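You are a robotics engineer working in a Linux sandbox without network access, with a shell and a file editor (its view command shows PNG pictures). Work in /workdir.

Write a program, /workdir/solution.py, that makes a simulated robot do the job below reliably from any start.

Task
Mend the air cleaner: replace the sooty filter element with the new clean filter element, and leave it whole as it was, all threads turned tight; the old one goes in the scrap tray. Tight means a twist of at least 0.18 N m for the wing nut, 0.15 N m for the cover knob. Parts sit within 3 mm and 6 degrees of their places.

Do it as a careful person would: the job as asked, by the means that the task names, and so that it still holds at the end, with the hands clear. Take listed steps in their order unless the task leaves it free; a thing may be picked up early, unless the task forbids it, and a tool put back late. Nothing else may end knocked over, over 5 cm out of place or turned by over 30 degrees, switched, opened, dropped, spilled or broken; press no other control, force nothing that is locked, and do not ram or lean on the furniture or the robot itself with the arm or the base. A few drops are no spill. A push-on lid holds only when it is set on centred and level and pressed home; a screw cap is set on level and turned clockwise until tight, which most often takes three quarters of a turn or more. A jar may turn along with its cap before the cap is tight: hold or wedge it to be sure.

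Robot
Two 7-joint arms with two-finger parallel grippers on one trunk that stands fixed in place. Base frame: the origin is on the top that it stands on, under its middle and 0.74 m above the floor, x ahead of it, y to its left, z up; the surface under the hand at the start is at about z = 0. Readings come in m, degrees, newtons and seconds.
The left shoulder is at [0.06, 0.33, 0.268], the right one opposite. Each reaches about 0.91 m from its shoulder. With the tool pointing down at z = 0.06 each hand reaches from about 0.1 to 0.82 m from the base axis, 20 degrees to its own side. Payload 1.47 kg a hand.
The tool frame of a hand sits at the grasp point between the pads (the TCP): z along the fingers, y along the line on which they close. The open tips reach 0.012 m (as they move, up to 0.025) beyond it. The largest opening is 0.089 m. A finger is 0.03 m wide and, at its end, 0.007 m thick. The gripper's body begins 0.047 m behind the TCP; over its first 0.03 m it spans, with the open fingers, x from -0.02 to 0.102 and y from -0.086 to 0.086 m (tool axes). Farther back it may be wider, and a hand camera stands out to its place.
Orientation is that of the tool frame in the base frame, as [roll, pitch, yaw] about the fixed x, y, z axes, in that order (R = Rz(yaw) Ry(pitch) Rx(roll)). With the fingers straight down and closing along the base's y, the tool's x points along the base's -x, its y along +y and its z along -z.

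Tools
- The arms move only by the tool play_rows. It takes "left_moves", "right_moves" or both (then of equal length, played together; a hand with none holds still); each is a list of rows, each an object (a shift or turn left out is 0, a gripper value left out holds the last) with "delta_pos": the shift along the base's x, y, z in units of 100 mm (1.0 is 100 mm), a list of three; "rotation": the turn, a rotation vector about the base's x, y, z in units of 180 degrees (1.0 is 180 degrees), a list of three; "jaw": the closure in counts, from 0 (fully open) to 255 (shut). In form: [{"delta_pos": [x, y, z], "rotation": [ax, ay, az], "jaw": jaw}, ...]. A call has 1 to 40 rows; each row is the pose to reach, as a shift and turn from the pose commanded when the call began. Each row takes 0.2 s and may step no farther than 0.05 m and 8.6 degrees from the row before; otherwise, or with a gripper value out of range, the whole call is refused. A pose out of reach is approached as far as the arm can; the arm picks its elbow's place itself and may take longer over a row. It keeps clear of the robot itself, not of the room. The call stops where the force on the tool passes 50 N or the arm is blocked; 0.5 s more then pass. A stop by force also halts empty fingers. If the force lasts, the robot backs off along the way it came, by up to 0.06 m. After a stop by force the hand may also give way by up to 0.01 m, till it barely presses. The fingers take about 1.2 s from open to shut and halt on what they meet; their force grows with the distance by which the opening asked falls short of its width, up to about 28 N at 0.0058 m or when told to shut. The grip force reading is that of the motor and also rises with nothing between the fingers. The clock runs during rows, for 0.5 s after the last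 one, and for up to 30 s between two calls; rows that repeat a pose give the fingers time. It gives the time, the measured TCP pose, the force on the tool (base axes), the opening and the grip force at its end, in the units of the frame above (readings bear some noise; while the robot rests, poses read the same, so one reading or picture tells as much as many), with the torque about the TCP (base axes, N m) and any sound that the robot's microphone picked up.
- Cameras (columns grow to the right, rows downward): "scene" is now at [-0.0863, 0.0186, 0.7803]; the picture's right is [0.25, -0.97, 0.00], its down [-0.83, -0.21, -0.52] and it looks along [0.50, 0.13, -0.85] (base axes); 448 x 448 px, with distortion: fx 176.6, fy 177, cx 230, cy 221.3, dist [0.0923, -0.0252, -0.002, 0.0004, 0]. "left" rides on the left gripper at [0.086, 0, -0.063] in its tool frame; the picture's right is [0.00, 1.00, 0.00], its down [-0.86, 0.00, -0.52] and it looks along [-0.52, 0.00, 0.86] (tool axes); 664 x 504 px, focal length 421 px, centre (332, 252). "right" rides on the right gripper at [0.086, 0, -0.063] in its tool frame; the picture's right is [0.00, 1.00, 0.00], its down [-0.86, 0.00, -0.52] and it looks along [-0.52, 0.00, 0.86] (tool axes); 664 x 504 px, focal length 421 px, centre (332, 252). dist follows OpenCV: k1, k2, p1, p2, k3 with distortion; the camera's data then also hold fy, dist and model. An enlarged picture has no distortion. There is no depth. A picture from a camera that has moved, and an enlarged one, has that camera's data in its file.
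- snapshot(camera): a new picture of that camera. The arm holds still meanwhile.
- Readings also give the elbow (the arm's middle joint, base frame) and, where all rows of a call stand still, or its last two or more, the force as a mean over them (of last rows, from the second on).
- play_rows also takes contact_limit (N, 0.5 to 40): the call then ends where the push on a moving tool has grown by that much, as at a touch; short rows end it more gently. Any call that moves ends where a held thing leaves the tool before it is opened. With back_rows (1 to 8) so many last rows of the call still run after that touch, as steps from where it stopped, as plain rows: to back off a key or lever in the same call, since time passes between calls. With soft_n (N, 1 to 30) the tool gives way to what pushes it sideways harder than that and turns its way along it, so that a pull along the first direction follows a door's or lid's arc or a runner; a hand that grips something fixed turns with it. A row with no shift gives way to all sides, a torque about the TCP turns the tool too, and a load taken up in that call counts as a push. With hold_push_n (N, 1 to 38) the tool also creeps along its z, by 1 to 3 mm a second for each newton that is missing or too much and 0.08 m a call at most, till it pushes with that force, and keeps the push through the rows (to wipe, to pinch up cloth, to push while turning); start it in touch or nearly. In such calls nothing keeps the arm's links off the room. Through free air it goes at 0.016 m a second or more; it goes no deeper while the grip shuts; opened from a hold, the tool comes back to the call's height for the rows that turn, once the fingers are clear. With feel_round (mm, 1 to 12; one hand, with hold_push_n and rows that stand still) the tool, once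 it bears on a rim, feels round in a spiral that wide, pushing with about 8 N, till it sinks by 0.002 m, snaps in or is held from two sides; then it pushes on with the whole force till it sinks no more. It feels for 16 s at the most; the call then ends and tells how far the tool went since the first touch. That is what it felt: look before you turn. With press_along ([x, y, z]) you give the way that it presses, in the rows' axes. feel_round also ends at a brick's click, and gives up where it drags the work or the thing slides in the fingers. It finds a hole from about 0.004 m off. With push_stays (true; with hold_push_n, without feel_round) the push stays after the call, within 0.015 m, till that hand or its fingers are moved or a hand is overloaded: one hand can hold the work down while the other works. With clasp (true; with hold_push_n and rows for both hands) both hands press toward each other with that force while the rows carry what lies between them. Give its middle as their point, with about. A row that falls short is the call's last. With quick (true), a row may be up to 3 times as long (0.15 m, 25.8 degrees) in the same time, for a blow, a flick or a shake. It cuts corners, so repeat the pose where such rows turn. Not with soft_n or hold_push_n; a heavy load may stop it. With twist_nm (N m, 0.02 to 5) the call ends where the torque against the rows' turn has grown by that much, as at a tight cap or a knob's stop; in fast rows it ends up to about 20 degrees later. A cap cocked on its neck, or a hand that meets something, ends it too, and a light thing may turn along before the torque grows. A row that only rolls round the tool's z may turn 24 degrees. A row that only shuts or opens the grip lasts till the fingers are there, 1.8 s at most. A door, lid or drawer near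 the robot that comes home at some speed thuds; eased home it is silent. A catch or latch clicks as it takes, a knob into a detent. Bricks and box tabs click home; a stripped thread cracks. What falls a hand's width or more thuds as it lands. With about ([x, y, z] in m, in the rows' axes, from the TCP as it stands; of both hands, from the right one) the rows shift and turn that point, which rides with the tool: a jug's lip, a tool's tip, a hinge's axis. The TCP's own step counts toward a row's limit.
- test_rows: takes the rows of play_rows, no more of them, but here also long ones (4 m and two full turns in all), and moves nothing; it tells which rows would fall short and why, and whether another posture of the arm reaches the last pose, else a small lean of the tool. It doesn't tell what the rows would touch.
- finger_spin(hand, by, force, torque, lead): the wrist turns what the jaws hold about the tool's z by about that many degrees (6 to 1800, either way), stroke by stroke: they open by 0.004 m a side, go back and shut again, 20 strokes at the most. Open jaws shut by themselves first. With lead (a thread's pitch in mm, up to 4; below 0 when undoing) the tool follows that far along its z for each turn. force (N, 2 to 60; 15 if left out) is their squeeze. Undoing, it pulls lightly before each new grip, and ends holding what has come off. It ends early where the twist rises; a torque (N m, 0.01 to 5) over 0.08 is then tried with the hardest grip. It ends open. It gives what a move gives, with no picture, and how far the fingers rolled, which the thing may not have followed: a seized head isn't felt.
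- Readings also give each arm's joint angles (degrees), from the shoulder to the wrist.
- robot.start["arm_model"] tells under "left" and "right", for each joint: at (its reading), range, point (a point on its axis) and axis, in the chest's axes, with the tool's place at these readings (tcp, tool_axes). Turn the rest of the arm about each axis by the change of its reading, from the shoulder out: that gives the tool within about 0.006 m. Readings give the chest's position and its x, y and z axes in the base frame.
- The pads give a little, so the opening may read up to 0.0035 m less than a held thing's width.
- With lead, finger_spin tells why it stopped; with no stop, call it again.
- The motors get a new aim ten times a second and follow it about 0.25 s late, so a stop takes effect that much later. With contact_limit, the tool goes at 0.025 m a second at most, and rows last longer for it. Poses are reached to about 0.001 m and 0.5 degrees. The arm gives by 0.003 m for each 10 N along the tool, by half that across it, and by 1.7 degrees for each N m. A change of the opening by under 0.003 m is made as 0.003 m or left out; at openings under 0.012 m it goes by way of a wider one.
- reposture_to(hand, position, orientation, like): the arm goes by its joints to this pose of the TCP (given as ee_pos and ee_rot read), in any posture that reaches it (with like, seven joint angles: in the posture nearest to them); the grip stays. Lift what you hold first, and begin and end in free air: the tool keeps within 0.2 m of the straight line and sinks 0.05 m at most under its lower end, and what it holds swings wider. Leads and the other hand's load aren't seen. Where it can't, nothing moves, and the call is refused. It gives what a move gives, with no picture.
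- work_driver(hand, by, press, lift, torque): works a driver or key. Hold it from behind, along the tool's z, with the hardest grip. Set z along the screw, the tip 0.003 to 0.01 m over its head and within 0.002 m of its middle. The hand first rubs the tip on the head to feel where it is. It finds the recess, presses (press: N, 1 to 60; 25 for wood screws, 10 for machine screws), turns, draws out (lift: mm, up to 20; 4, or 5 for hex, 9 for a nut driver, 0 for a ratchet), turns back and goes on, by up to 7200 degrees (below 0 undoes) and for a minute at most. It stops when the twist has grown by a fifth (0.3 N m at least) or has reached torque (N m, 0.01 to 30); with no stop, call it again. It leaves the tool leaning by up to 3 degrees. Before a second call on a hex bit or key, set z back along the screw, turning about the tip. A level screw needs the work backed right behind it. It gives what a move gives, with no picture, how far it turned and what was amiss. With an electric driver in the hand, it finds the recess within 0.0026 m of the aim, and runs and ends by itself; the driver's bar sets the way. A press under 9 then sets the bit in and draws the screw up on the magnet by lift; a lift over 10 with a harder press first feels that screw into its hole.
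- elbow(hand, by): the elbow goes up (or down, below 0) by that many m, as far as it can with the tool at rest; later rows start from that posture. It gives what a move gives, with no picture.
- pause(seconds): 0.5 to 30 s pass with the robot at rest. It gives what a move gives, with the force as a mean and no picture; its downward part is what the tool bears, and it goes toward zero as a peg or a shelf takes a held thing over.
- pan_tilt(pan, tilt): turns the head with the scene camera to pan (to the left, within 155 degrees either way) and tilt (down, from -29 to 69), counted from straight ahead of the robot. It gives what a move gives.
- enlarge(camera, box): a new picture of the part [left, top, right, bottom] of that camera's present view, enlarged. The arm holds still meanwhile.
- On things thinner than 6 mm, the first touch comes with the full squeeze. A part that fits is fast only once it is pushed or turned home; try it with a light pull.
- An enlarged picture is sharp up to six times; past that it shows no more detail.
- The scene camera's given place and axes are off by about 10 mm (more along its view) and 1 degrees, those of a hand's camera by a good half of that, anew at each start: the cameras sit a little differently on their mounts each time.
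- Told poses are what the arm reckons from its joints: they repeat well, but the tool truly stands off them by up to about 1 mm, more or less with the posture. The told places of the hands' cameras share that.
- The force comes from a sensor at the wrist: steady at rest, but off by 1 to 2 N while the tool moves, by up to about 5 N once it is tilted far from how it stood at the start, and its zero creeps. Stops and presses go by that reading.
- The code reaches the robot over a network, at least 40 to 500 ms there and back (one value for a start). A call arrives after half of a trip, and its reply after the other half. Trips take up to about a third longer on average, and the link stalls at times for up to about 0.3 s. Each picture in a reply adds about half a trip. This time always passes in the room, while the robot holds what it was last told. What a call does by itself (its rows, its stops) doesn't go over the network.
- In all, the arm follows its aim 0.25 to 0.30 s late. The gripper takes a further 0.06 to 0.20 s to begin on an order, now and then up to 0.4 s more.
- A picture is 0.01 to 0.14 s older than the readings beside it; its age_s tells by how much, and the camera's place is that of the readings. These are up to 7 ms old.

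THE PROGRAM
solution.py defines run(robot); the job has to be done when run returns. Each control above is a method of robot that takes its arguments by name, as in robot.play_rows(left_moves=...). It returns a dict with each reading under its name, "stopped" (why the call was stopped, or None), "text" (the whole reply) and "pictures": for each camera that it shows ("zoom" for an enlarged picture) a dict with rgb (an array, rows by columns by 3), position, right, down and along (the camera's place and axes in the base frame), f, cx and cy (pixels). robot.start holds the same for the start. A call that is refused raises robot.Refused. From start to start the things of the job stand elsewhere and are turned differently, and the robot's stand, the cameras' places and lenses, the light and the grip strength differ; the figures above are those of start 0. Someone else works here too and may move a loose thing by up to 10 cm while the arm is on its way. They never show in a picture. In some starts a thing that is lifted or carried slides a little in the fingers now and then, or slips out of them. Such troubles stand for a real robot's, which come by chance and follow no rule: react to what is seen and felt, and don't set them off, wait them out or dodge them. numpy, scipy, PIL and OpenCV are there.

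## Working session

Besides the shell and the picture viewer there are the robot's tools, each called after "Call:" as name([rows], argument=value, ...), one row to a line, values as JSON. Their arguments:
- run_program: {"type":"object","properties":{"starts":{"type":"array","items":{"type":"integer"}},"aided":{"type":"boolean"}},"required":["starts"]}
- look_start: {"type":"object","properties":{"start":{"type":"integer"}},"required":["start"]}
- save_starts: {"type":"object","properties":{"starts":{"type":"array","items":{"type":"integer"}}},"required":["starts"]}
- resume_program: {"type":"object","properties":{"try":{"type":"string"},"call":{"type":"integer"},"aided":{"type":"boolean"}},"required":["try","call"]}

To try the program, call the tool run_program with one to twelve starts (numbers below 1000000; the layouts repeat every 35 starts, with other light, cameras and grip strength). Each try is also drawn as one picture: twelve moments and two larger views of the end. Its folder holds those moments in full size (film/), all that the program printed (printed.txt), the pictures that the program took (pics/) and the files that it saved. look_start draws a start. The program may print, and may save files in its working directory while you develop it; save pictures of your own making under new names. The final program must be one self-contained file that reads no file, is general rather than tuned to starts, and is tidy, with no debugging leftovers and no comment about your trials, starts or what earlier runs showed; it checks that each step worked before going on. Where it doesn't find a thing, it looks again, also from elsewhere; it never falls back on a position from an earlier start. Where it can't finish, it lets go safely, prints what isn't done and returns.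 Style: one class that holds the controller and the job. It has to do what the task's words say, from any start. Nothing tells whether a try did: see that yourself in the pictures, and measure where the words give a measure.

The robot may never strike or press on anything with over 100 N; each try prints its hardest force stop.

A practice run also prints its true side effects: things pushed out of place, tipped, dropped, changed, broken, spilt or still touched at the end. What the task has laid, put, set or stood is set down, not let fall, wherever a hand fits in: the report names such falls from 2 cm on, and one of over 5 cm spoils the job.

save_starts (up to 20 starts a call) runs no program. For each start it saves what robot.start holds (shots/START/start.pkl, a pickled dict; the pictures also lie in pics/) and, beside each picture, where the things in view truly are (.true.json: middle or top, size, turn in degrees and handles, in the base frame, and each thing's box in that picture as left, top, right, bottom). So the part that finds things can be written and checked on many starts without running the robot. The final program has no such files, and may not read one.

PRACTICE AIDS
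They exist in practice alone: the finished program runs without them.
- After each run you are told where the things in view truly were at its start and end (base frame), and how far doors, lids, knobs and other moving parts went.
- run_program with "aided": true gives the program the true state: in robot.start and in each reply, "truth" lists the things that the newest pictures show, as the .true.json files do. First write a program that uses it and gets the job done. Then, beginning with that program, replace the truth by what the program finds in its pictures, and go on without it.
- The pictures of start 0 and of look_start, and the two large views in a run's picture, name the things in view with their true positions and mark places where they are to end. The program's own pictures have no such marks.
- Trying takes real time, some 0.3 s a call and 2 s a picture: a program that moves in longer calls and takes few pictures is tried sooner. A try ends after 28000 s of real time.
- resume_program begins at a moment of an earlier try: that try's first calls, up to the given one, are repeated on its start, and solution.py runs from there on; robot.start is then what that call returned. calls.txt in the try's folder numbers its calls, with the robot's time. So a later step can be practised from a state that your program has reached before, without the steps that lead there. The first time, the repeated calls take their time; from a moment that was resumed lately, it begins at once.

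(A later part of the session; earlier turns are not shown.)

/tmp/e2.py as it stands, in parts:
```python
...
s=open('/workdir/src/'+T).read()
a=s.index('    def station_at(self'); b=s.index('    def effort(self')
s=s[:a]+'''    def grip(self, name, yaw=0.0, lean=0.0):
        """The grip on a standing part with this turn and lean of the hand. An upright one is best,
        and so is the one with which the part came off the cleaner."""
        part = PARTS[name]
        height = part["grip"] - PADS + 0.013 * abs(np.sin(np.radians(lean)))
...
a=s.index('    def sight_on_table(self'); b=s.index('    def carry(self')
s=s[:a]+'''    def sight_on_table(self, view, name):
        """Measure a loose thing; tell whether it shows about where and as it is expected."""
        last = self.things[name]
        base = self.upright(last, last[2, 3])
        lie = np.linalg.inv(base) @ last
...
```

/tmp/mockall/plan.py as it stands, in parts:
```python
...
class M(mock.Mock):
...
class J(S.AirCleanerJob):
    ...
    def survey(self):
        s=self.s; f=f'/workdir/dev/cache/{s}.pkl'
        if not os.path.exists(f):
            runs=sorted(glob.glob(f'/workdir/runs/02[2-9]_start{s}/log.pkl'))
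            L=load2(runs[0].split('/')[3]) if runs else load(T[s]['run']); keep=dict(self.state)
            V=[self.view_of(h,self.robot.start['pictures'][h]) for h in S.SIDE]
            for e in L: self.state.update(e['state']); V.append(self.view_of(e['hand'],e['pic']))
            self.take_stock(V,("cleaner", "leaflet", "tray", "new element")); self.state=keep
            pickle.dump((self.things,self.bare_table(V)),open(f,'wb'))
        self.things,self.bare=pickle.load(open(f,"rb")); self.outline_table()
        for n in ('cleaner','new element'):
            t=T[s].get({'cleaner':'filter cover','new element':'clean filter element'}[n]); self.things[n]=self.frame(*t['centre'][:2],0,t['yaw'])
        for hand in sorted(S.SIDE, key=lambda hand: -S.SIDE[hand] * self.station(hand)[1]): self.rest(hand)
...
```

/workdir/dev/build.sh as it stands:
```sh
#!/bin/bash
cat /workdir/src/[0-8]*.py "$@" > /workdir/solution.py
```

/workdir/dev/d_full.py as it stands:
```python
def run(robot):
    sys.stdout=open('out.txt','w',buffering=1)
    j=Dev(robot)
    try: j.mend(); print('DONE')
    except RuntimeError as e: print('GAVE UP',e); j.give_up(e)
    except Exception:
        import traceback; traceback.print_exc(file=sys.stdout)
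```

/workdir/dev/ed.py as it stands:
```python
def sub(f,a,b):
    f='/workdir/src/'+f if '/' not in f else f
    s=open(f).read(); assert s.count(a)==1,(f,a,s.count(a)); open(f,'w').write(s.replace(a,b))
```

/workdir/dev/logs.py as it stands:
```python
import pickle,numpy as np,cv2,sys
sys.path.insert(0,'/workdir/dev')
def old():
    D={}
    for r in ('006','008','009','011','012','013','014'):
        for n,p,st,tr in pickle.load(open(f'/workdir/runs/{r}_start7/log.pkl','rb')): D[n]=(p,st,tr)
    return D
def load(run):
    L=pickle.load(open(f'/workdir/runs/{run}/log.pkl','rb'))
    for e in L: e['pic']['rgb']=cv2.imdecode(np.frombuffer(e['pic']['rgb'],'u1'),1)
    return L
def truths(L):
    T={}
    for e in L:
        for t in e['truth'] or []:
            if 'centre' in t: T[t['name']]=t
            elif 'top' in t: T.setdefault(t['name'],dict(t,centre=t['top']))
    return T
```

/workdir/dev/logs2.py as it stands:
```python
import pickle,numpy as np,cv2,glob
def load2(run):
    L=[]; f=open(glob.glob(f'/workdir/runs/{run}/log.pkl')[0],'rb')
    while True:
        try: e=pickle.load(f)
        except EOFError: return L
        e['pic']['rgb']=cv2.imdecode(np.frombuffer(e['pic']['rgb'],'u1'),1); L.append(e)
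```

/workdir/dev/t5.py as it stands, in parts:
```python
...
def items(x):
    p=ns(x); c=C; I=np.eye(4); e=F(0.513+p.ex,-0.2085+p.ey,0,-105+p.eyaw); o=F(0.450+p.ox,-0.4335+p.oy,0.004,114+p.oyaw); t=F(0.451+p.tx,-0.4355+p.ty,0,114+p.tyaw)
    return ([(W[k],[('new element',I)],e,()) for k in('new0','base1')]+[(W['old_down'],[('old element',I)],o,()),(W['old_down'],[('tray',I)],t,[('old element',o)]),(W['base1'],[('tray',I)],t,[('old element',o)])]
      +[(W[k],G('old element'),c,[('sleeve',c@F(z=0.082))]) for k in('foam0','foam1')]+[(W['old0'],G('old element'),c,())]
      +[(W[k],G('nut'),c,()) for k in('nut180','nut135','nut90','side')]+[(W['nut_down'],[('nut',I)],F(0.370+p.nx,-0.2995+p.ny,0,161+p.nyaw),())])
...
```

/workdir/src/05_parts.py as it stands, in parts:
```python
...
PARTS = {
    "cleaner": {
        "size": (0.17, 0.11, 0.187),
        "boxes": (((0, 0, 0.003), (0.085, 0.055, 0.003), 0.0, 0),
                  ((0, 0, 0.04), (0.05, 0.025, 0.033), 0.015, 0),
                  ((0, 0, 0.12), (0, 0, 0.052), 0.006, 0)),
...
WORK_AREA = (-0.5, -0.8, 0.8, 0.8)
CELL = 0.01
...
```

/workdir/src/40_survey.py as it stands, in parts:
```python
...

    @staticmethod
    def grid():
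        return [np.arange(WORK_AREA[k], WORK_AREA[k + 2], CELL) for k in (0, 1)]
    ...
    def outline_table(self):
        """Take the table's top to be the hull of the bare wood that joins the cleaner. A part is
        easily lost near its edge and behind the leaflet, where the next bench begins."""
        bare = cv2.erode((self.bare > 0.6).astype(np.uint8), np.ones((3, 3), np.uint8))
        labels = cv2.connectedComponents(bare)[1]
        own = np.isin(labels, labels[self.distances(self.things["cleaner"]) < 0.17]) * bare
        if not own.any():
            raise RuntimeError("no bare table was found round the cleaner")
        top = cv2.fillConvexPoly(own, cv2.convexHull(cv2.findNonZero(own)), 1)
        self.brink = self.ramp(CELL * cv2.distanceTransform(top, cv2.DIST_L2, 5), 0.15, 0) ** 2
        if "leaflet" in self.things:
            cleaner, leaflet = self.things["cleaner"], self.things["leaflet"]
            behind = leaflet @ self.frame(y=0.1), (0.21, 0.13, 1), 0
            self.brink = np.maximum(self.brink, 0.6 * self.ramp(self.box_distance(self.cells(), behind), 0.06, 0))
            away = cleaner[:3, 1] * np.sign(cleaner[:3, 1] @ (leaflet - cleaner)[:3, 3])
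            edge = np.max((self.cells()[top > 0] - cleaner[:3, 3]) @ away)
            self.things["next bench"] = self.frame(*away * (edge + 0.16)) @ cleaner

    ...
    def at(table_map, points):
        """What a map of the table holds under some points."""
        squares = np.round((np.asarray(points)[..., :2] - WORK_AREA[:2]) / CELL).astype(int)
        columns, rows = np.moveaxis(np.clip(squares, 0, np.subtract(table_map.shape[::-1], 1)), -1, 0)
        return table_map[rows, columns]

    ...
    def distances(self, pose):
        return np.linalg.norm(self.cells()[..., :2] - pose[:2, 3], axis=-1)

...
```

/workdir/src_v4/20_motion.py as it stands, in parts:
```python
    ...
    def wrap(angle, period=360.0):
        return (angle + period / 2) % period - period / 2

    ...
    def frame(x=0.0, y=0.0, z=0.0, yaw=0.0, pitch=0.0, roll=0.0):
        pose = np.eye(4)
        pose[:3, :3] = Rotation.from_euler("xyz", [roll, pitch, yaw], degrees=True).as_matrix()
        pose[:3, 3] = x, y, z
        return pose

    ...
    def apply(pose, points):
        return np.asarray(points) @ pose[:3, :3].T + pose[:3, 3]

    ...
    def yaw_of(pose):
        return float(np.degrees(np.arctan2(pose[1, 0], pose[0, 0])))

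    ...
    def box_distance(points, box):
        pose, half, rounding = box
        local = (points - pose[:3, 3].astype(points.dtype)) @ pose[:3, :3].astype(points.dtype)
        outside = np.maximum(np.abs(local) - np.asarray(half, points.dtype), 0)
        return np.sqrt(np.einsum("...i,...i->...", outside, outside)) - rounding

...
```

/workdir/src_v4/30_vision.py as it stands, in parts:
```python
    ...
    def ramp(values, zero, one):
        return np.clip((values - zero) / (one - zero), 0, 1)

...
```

```bash
cd /workdir; sed -i 's/^        self.things,self.bare=pickle.load(open(f,"rb")); self.outline_table()/        self.things,self.bare=pickle.load(open(f,"rb")); self.outline_table(); self.lenses={h:np.array([0.086,0,-0.063]) for h in S.SIDE}/' dev/plan.py
cat > dev/mockall.sh <<'EOF'
#!/bin/bash
cd /workdir; rm -rf /tmp/mockall; mkdir /tmp/mockall; cat src/[0-8]*.py > /tmp/mockall/solution.py; cp dev/plan.py /tmp/mockall/; cd /tmp/mockall
sed -i "s#sys.path\[:0\]=\['/workdir','/workdir/dev'\]#sys.path[:0]=['/tmp/mockall','/workdir/dev']#" plan.py
(OMP_NUM_THREADS=1 nohup python3 plan.py $(seq 0 2 34) > a.txt 2>&1 &) ; (OMP_NUM_THREADS=1 nohup python3 plan.py $(seq 1 2 33) > b.txt 2>&1 &)
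EOF
chmod +x dev/mockall.sh; dev/mockall.sh; sleep 60; cat /tmp/mockall/[ab].txt; sleep 500; cat /tmp/mockall/[ab].txt
```

```text
0 cpu 32 t 391 rep 6 carried 7.7 exposed 0.00 cal r [(-180, 0.32), (30, 0.4), (0, 0.32)] r:kno r:cov r:nut r:pla r:sle r:old r:new r:sle r:pla r:nut r:cov r:kno
1 cpu 38 t 414 rep 6 carried 9.2 exposed 0.00 cal l [(0, 0.32), (-150, 0.4), (-90, 0.24)] l:kno l:cov l:nut l:pla l:sle l:new/-20 l:old l:new l:sle l:pla l:nut l:cov l:kno
0 cpu 32 t 391 rep 6 carried 7.7 exposed 0.00 cal r [(-180, 0.32), (30, 0.4), (0, 0.32)] r:kno r:cov r:nut r:pla r:sle r:old r:new r:sle r:pla r:nut r:cov r:kno
2 cpu 40 t 411 rep 8 carried 7.9 exposed 0.00 cal r [(-180, 0.32), (30, 0.4), (150, 0.24)] r:kno r:cov r:nut r:pla r:sle r:old (gap 8) r:new r:sle r:pla r:nut r:cov r:kno
4 cpu 47 t 443 rep 12 carried 8.1 exposed 0.00 cal r [(180, 0.4), (60, 0.4), (-30, 0.24)] r:kno r:cov r:nut r:pla r:sle cal l [(-30, 0.4), (-150, 0.32), (90, 0.24)] l:new r:old r:new r:sle r:pla r:nut r:cov r:kno
6 cpu 69 t 406 rep 11 carried 8.9 exposed 0.00 cal l [(0, 0.32), (-150, 0.4), (150, 0.32)] l:kno l:cov (gap 11) l:nut l:pla l:sle l:old l:new l:sle l:pla l:nut l:cov l:kno
8 cpu 92 t 417 rep 15 carried 9.8 exposed 0.00 cal l [(0, 0.32), (-150, 0.4), (150, 0.32)] l:kno l:cov (gap 11) l:nut (gap 12) l:pla l:sle l:old l:new l:sle l:pla l:nut l:cov l:kno
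10 cpu 68 t 418 rep 6 carried 9.2 exposed 0.00 cal r [(150, 0.32), (30, 0.4), (-90, 0.32)] r:kno r:cov r:nut (gap 8) r:pla r:sle r:old r:new r:sle r:pla (gap 8) r:nut r:cov r:kno
12 cpu 52 t 413 rep 7 carried 7.7 exposed 0.00 cal r [(150, 0.32), (-60, 0.4), (30, 0.24)] r:kno r:cov r:nut r:pla r:sle r:new/40 r:old r:new r:sle r:pla r:nut r:cov r:kno
14 cpu 76 t 445 rep 7 carried 11.4 exposed 0.00 cal r [(-60, 0.32), (180, 0.32), (60, 0.32)] r:kno r:cov r:nut r:pla r:sle r:old r:new r:sle r:pla r:nut r:cov (gap 11) r:kno
16 cpu 45 t 421 rep 7 carried 8.3 exposed 0.00 cal l [(-30, 0.32), (-150, 0.4), (90, 0.24)] l:kno l:cov l:nut l:pla l:sle l:new/40 l:old l:new l:sle l:pla l:nut l:cov l:kno
1 cpu 38 t 414 rep 6 carried 9.2 exposed 0.00 cal l [(0, 0.32), (-150, 0.4), (-90, 0.24)] l:kno l:cov l:nut l:pla l:sle l:new/-20 l:old l:new l:sle l:pla l:nut l:cov l:kno
3 cpu 39 t 406 rep 6 carried 8.0 exposed 0.00 cal r [(-180, 0.32), (30, 0.4), (150, 0.24)] r:kno r:cov r:nut r:pla r:sle r:old r:new r:sle r:pla r:nut r:cov r:kno
5 cpu 50 t 444 rep 8 carried 10.1 exposed 0.00 cal l [(-60, 0.32), (180, 0.4), (-30, 0.24)] l:kno l:cov l:nut l:pla l:sle (gap 8) l:new/-20 l:old l:new l:sle l:pla l:nut l:cov l:kno
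7 cpu 25 t 391 rep 4 carried 6.9 exposed 0.00 cal r [(-30, 0.32), (-180, 0.32), (90, 0.24)] r:kno r:cov r:nut r:pla r:sle r:old r:new r:sle r:pla r:nut r:cov r:kno
9 cpu 66 t 425 rep 10 carried 9.2 exposed 0.00 cal l [(-30, 0.32), (-150, 0.4), (90, 0.32)] l:kno l:cov l:nut l:pla l:sle l:old l:new l:sle l:pla l:nut l:cov l:kno
11 cpu 45 t 432 rep 6 carried 8.9 exposed 0.00 cal l [(0, 0.32), (180, 0.32), (-90, 0.24)] l:kno l:cov l:nut l:pla l:sle l:new/40 l:old l:new l:sle l:pla l:nut l:cov l:kno
13 cpu 69 t 409 rep 15 carried 9.9 exposed 0.00 cal l [(-30, 0.32), (-150, 0.4), (90, 0.32)] l:kno l:cov l:nut l:pla l:sle l:old l:new l:sle l:pla l:nut l:cov l:kno
15 cpu 74 t 456 rep 13 carried 10.6 exposed 0.00 cal r [(180, 0.32), (0, 0.4), (90, 0.24)] r:kno r:cov r:nut r:pla (gap 8) r:sle r:new/40 r:old r:new (gap 9) r:sle (gap 7) r:pla r:nut r:cov r:kno
17 cpu 73 t 430 rep 12 carried 8.9 exposed 0.00 cal l [(0, 0.32), (-150, 0.4), (150, 0.32)] l:kno l:cov l:nut l:pla l:sle l:old l:new l:sle l:pla l:nut l:cov l:kno
19 cpu 23 t 376 rep 4 carried 6.9 exposed 0.00 cal r [(-60, 0.4), (60, 0.32), (180, 0.24)] r:kno r:cov r:nut r:pla r:sle r:old r:new r:sle r:pla r:nut r:cov r:kno
```

```bash
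cd /workdir; sleep 300; cat /tmp/mockall/[ab].txt | sort -n | tail -17; dev/build.sh dev/d_log.py dev/d_full.py; python3 -c "import solution"
```

```text
18 cpu 74 t 455 rep 15 carried 10.3 exposed 0.00 cal r [(180, 0.32), (0, 0.4), (90, 0.24)] r:kno r:cov r:nut r:pla r:sle r:new/20 r:old r:new (gap 9) r:sle (gap 6) r:pla r:nut r:cov r:kno
19 cpu 23 t 376 rep 4 carried 6.9 exposed 0.00 cal r [(-60, 0.4), (60, 0.32), (180, 0.24)] r:kno r:cov r:nut r:pla r:sle r:old r:new r:sle r:pla r:nut r:cov r:kno
20 cpu 72 t 433 rep 10 carried 9.7 exposed 0.00 cal l [(0, 0.32), (-150, 0.4), (-90, 0.24)] l:kno l:cov (gap 12) l:nut l:pla l:sle l:old l:new l:sle l:pla (gap 12) l:nut l:cov l:kno
21 cpu 76 t 422 rep 13 carried 8.9 exposed 1.92 cal r [(180, 0.32), (0, 0.4), (90, 0.24)] r:kno r:cov r:nut r:pla (gap 7) r:sle r:old r:new (gap 7) r:sle r:pla r:nut r:cov r:kno (gap 9)
22 cpu 21 t 384 rep 4 carried 8.6 exposed 0.00 cal r [(150, 0.32), (30, 0.32), (-90, 0.24)] r:kno r:cov r:nut r:pla r:sle r:old r:new r:sle r:pla r:nut r:cov r:kno
23 cpu 60 t 440 rep 11 carried 9.1 exposed 0.00 cal r [(180, 0.4), (60, 0.4), (-30, 0.24)] r:kno r:cov r:nut r:pla (gap 11) r:sle r:new/20 r:old r:new r:sle r:pla r:nut r:cov r:kno
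24 cpu 32 t 386 rep 6 carried 7.5 exposed 0.00 cal r [(-180, 0.32), (30, 0.4), (150, 0.24)] r:kno r:cov r:nut r:pla r:sle r:old r:new r:sle r:pla r:nut r:cov r:kno
25 cpu 92 t 484 rep 20 carried 11.2 exposed 0.00 cal r [(180, 0.32), (0, 0.4), (90, 0.24)] r:kno r:cov r:nut r:pla (gap 7) r:sle cal l [(-30, 0.4), (150, 0.4), (60, 0.24)] (gap 9) l:new r:old r:new (gap 10) r:sle (gap 8) r:pla r:nut r:cov r:kno
26 cpu 35 t 415 rep 2 carried 8.3 exposed 0.00 cal l [(0, 0.32), (-150, 0.32), (150, 0.24)] l:kno l:cov l:nut l:pla l:sle l:new/20 l:old l:new l:sle l:pla l:nut l:cov l:kno
27 cpu 26 t 377 rep 5 carried 7.8 exposed 0.00 cal r [(180, 0.32), (30, 0.32), (-90, 0.24)] r:kno r:cov r:nut r:pla r:sle r:old r:new r:sle r:pla r:nut r:cov r:kno
28 cpu 39 t 396 rep 5 carried 7.9 exposed 0.00 cal r [(-180, 0.32), (30, 0.4), (150, 0.24)] r:kno r:cov r:nut r:pla r:sle r:old r:new r:sle r:pla r:nut r:cov r:kno
29 cpu 80 t 421 rep 12 carried 8.8 exposed 0.13 cal l [(0, 0.32), (-150, 0.4), (150, 0.32)] l:kno l:cov l:nut l:pla l:sle l:old l:new (gap 11) l:sle l:pla l:nut l:cov l:kno
30 cpu 71 t 404 rep 13 carried 9.2 exposed 0.00 cal l [(-30, 0.32), (-150, 0.4), (90, 0.32)] l:kno l:cov l:nut l:pla l:sle l:old l:new l:sle l:pla l:nut l:cov l:kno
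31 cpu 31 t 389 rep 6 carried 8.0 exposed 0.00 cal r [(-30, 0.4), (-150, 0.4), (90, 0.24)] r:kno r:cov r:nut r:pla r:sle r:old r:new r:sle r:pla r:nut r:cov r:kno
32 cpu 61 t 449 rep 10 carried 10.1 exposed 0.00 cal r [(180, 0.32), (0, 0.4), (90, 0.24)] r:kno r:cov r:nut r:pla r:sle r:new/-60 r:old r:new r:sle r:pla r:nut r:cov r:kno
33 cpu 19 t 367 rep 4 carried 7.1 exposed 0.00 cal r [(150, 0.32), (30, 0.32), (-90, 0.24)] r:kno r:cov r:nut r:pla r:sle r:old r:new r:sle r:pla r:nut r:cov r:kno
34 cpu 41 t 419 rep 7 carried 8.4 exposed 0.00 cal l [(-30, 0.32), (180, 0.32), (90, 0.24)] l:kno l:cov l:nut l:pla l:sle (gap 6) l:new/-60 l:old l:new l:sle l:pla l:nut l:cov (gap 10) l:kno
```

```bash
cd /workdir; python3 -c "
import cv2,numpy as np
cv2.imwrite('pics/s.png',np.hstack([cv2.imread(f'dev/cache/{s}.png') for s in (21,25)]))"
```

```text
(no output)
```

View /workdir/pics/s.png

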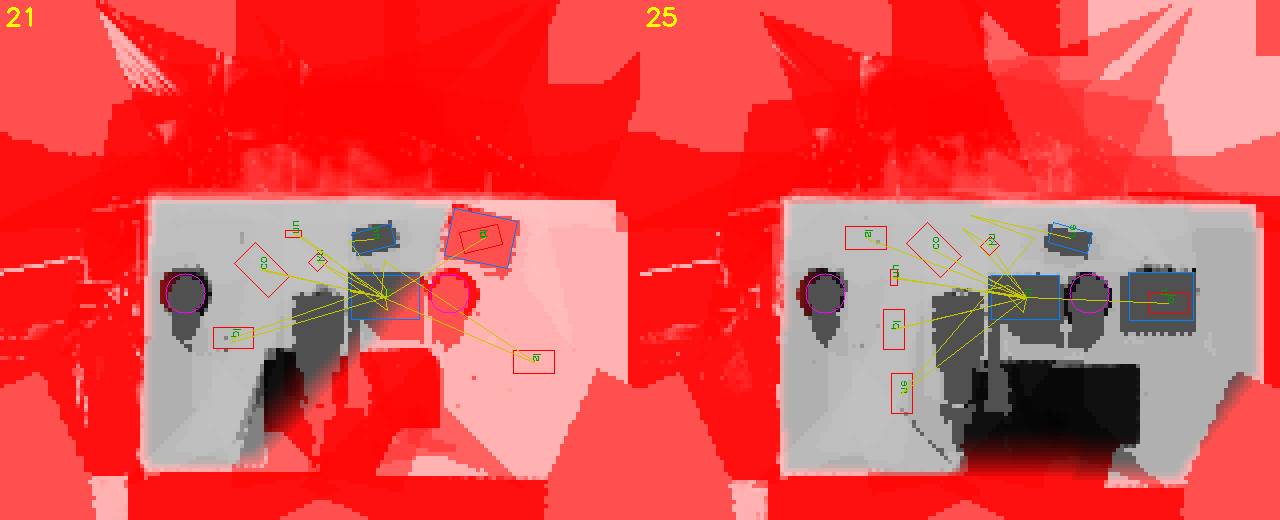

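```bash
cd /workdir; cat > /tmp/e1.py <<'EOF'
import sys; sys.path.insert(0,'/workdir/dev')
from ed import sub
sub('40_survey.py','''        """Take the table's top to be the hull of the bare wood that joins the cleaner. A part is
        easily lost near its edge and behind the leaflet, where the next bench begins."""
''','''        """Take the table's top to be the hull of the bare wood that joins the cleaner or the tray.
        A part is easily lost near its edge and behind the leaflet, where the next bench begins."""
''')
sub('40_survey.py','''        own = np.isin(labels, labels[self.distances(self.things["cleaner"]) < 0.17]) * bare
''','''        near = (self.distances(self.things["cleaner"]) < 0.17) | (self.distances(self.things["tray"]) < 0.12)
        own = np.isin(labels, labels[near]) * bare
''')
EOF
python3 /tmp/e1.py; dev/build.sh; cat > dev/t37.py <<'EOF'
import sys,pickle; sys.path[:0]=['/workdir','/workdir/dev']
import plan,solution as S,numpy as np,cv2
ims=[]
for s in range(35):
    j=plan.J(plan.M(s)); j.things,j.bare=pickle.load(open(f'/workdir/dev/cache/{s}.pkl','rb')); j.outline_table()
    j.first=list(j.things.items()); j.placed=[]; j.tracks=[]
    im=cv2.applyColorMap((j.brink*255).astype('u1'),cv2.COLORMAP_JET); im=(im*0.5+j.bare[...,None]*120).astype('u1'); im=cv2.resize(im,None,fx=2,fy=2,interpolation=cv2.INTER_NEAREST)
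    def px(p): return ((p[...,:2]-S.WORK_AREA[:2])*200+1).astype(np.int32)
    for n,p in j.first:
        l,b,_=S.PARTS[n]['size']; c=j.apply(p,np.array([[1,1,0],[1,-1,0],[-1,-1,0],[-1,1,0]])*[l/2,b/2,0]); cv2.polylines(im,[px(c)],True,(255,255,255),1)
    im=np.ascontiguousarray(np.rot90(im[::-1],1)); cv2.putText(im,str(s),(5,25),0,0.8,(0,255,255),2); ims.append(im)
cv2.imwrite('/workdir/pics/s.png',np.vstack([np.hstack(ims[i:i+5]) for i in range(0,35,5)]))
EOF
python3 dev/t37.py; dev/build.sh dev/d_log.py dev/d_full.py
```

```text
(no output)
```

View /workdir/pics/s.png

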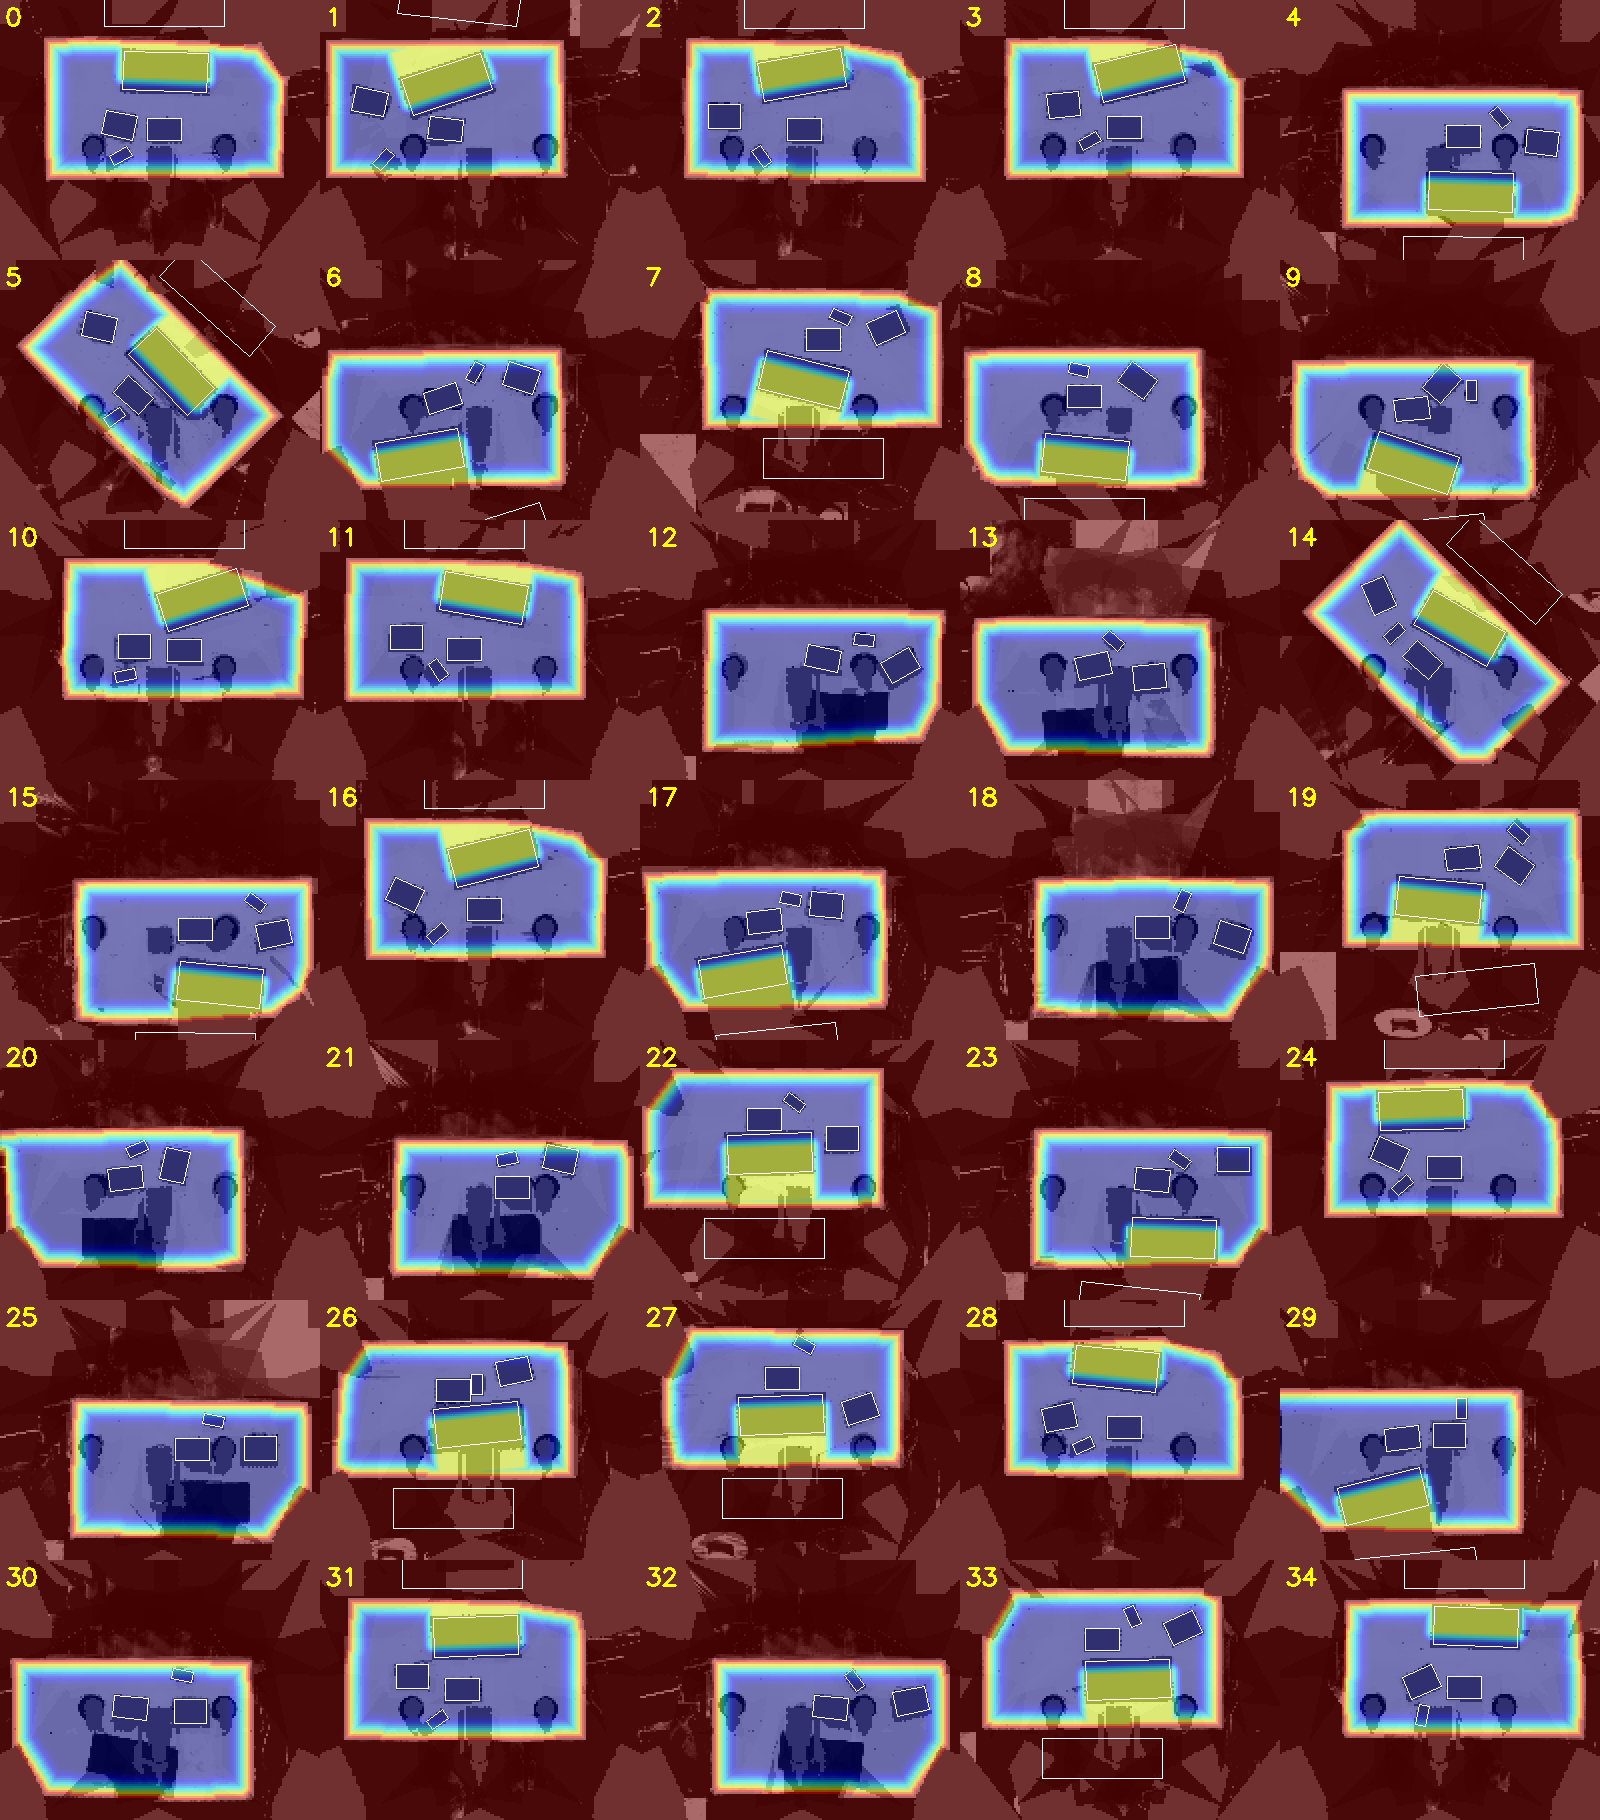

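```bash
cd /workdir; cat > /tmp/e1.py <<'EOF'
import sys; sys.path.insert(0,'/workdir/dev')
from ed import sub
s=open('/workdir/src/40_survey.py').read()
a=s.index('        top = cv2.fillConvexPoly'); b=s.index('    @staticmethod\n    def at(')
s=s[:a]+'''        hull = cv2.convexHull(cv2.findNonZero(own))
        top = cv2.fillConvexPoly(own, hull, 1)
        self.brink = self.ramp(CELL * cv2.distanceTransform(top, cv2.DIST_L2, 5), 0.15, 0) ** 2
        if "leaflet" in self.things:
            leaflet, cells = self.things["leaflet"], self.cells()
            behind = self.box_distance(cells, (leaflet @ self.frame(y=0.1), (0.21, 0.13, 1), 0))
            self.brink = np.maximum(self.brink, 0.6 * self.ramp(behind, 0.06, 0))
            yaw = self.yaw_of(leaflet) + self.wrap(cv2.minAreaRect(hull)[2] - self.yaw_of(leaflet), 90)
            table = self.frame(*self.things["cleaner"][:3, 3], yaw)
            edge = self.apply(np.linalg.inv(table), cells[top > 0])[:, 1].max()
            self.things["next bench"] = table @ self.frame(y=edge + 0.16)

'''+s[b:]
open('/workdir/src/40_survey.py','w').write(s)
EOF
python3 /tmp/e1.py; dev/build.sh; python3 dev/t37.py; python3 -c "
import cv2; im=cv2.imread('pics/s.png'); cv2.imwrite('pics/s.png',cv2.resize(im[:1040],None,fx=0.7,fy=0.7,interpolation=cv2.INTER_AREA))"; dev/build.sh dev/d_log.py dev/d_full.py
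```

```text
(no output)
```

View /workdir/pics/s.png

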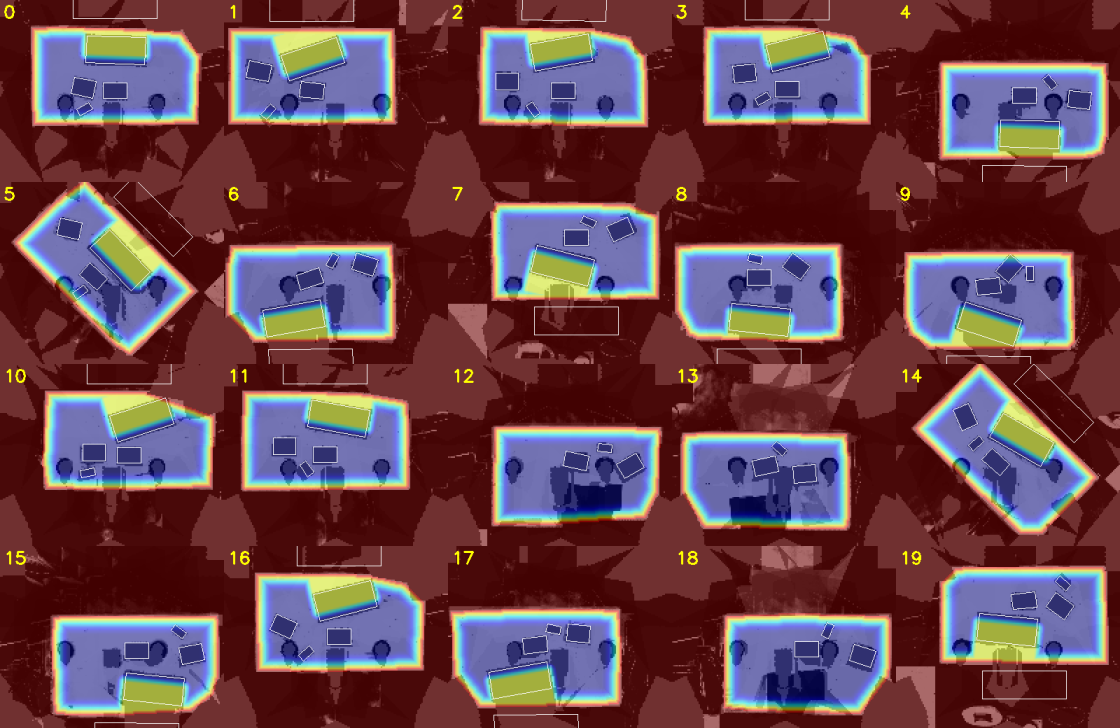

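```bash
cd /workdir; grep -H "search leaflet" runs/03[0-4]_start*/out.txt | cut -c1-150 | tail -60; ls runs | tr '\n' ' '
```

```text
runs/033_start0/out.txt:[6 12 24] search leaflet 4 [  0.436  -0.016   0.    -96.   ] 0.59 err [ 2.  9.  0. -2.]  0.6s
runs/033_start0/out.txt:[25 50 90] search leaflet 10 [  0.436  -0.032   0.    -92.   ] 0.90 err [ 2. -7.  0.  2.] (old) 2.5s
runs/033_start11/out.txt:[6 11 23] search leaflet 4 [   0.396   -0.024    0.    -104.   ] 0.61 err [ 1. 12.  0. -5.]  1.4s
runs/033_start11/out.txt:[25 46 90] search leaflet 10 [   0.404   -0.032    0.    -100.   ] 0.79 err [ 9.  4.  0. -1.] (old) 1.7s
runs/033_start15/out.txt:[6 11 24] search leaflet 4 [-0.084 -0.096  0.    20.   ] 0.20  1.0s
runs/033_start15/out.txt:[25 46 86] search leaflet 10 [-0.212 -0.296  0.    80.   ] 0.41  2.5s
runs/033_start15/out.txt:[39 80 128] search leaflet 14 [-0.236 -0.304  0.    80.   ] 0.48  3.3s
runs/033_start34/out.txt:[6 12 25] search leaflet 4 [  0.46   -0.192   0.    -88.   ] 0.58 err [0. 1. 0. 3.]  1.2s
runs/033_start34/out.txt:[25 50 101] search leaflet 10 [  0.468  -0.184   0.    -92.   ] 0.91 err [ 8.  9.  0. -1.] (old) 3.5s
runs/033_start4/out.txt:[6 12 24] search leaflet 4 [   0.46    -0.352    0.    -100.   ] 0.22  0.8s
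runs/033_start4/out.txt:[25 53 104] search leaflet 10 [-0.132 -0.152  0.    60.   ] 0.34  2.8s
runs/033_start4/out.txt:[39 90 157] search leaflet 14 [-0.164 -0.136  0.    92.   ] 0.54  6.4s
runs/033_start6/out.txt:[6 12 26] search leaflet 4 [ -0.076   0.104   0.    160.   ] 0.26  0.8s
runs/033_start6/out.txt:[25 50 103] search leaflet 10 [ -0.116   0.152   0.    144.   ] 0.34  2.3s
runs/033_start6/out.txt:[39 85 156] search leaflet 14 [ -0.172   0.304   0.    100.   ] 0.52  3.6s
runs/034_start1/out.txt:[6 13 26] search leaflet 4 [  0.372   0.16    0.    -68.   ] 0.55  0.8s
runs/034_start1/out.txt:[27 57 98] search leaflet 10 [  0.372   0.16    0.    -72.   ] 0.86 err [ 3.  9.  0. -1.] (old) 1.9s
runs/034_start12/out.txt:[6 11 24] search leaflet 4 [-0.148 -0.072  0.    32.   ] 0.22  1.6s
runs/034_start12/out.txt:[25 48 96] search leaflet 10 [-0.172 -0.24   0.    96.   ] 0.37  4.6s
runs/034_start12/out.txt:[39 84 176] search leaflet 14 [-0.164 -0.216  0.    88.   ] 0.51  8.9s
runs/034_start14/out.txt:[6 11 20] search leaflet 4 [   0.244   -0.096    0.    -124.   ] 0.53 err [6. 5. 0. 1.]  3.0s
runs/034_start14/out.txt:[25 41 80] search leaflet 10 [   0.244   -0.104    0.    -124.   ] 0.89 err [ 6. -3.  0.  1.]  2.1s
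runs/034_start18/out.txt:[6 11 24] search leaflet 4 [ 0.028 -0.032  0.    -4.   ] 0.22  1.1s
runs/034_start18/out.txt:[25 45 85] search leaflet 10 [-0.212 -0.088  0.    96.   ] 0.34  1.9s
runs/034_start18/out.txt:[39 81 160] search leaflet 14 [-0.212 -0.08   0.    88.   ] 0.54  8.7s
runs/034_start2/out.txt:[6 11 23] search leaflet 4 [  0.42   -0.024   0.    -80.   ] 0.52 err [  5. -12.   0.  -1.]  1.2s
runs/034_start2/out.txt:[25 49 90] search leaflet 10 [  0.42   -0.016   0.    -80.   ] 0.84 err [ 5. -4.  0. -1.] (old) 1.6s
runs/034_start22/out.txt:[6 13 25] search leaflet 4 [ 0.228  0.152  0.    88.   ] 0.59 err [ 0.  4.  0. -5.]  3.2s
runs/034_start22/out.txt:[25 50 101] search leaflet 10 [ 0.228  0.152  0.    92.   ] 0.87 err [ 0.  4.  0. -1.]  7.5s
runs/034_start25/out.txt:[6 11 17] search leaflet 4 [-0.068 -0.04   0.     0.   ] 0.25  1.1s
runs/034_start25/out.txt:[25 50 96] search leaflet 10 [-0.212 -0.248  0.    84.   ] 0.34  6.7s
runs/034_start25/out.txt:[39 88 171] search leaflet 14 [-0.204 -0.232  0.    88.   ] 0.49  8.7s
runs/034_start26/out.txt:[6 12 25] search leaflet 4 [ 0.164  0.     0.    88.   ] 0.63 err [-18.  -6.   0.  -2.]  0.9s
runs/034_start26/out.txt:[30 50 99] search leaflet 10 [ 0.164  0.     0.    92.   ] 0.87 err [-18.  -6.   0.   2.]  5.4s
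runs/034_start33/out.txt:[6 12 24] search leaflet 4 [ 0.196 -0.04   0.    92.   ] 0.66 err [2. 4. 0. 0.]  2.3s
runs/034_start33/out.txt:[25 45 94] search leaflet 10 [ 0.196 -0.04   0.    92.   ] 0.94 err [2. 4. 0. 0.]  6.1s
runs/034_start34/out.txt:[6 13 25] search leaflet 4 [  0.46   -0.192   0.    -88.   ] 0.58 err [0. 1. 0. 3.]  0.8s
runs/034_start34/out.txt:[25 51 96] search leaflet 10 [  0.468  -0.184   0.    -92.   ] 0.91 err [ 8.  9.  0. -1.] (old) 3.7s
runs/034_start8/out.txt:[6 13 26] search leaflet 4 [  0.46   0.     0.   -92.  ] 0.29  1.4s
runs/034_start8/out.txt:[25 54 103] search leaflet 10 [-0.204  0.16   0.    76.   ] 0.34  4.0s
runs/034_start8/out.txt:[39 93 188] search leaflet 14 [-0.196  0.16   0.    84.   ] 0.51  10.0s
runs/034_start9/out.txt:[6 11 24] search leaflet 4 [ -0.004   0.056   0.    152.   ] 0.30  1.3s
runs/034_start9/out.txt:[25 46 95] search leaflet 10 [-0.228  0.12   0.    76.   ] 0.32  3.5s
runs/034_start9/out.txt:[39 78 170] search leaflet 14 [-0.22   0.128  0.    72.   ] 0.50  7.9s
002_start1 004_start0 005_start7 006_start7 007_start7 008_start7 009_start7 010_start0 010_start1 010_start2 010_start3 010_start4 010_start5 011_start7 012_start7 013_start7 014_start7 015_start29 016_start29 017_start0 017_start1 017_start13 017_start15 017_start4 017_start5 017_start7 017_start9 018_start10 018_start11 018_start12 018_start14 018_start16 018_start17 018_start18 018_start19 018_start2 018_start3 018_start6 018_start8 019_start20 019_start21 019_start22 019_start23 019_start24 019_start25 019_start26 019_start27 019_start28 019_start29 019_start30 019_start31 020_start32 020_start33 020_start34 021_start29 022_start0 022_start14 022_start15 022_start22 022_start26 022_start27 022_start33 022_start4 022_start5 022_start7 022_start8 022_start9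 023_start22 023_start27 023_start33 023_start7 024_start33 025_start35 025_start57 026_start35 027_start39 027_start69 029_start39 030_start39 031_start39 032_start39 033_start0 033_start11 033_start15 033_start34 033_start4 033_start6 034_start1 034_start12 034_start14 034_start18 034_start2 034_start22 034_start25 034_start26 034_start33 034_start34 034_start8 034_start9 
```

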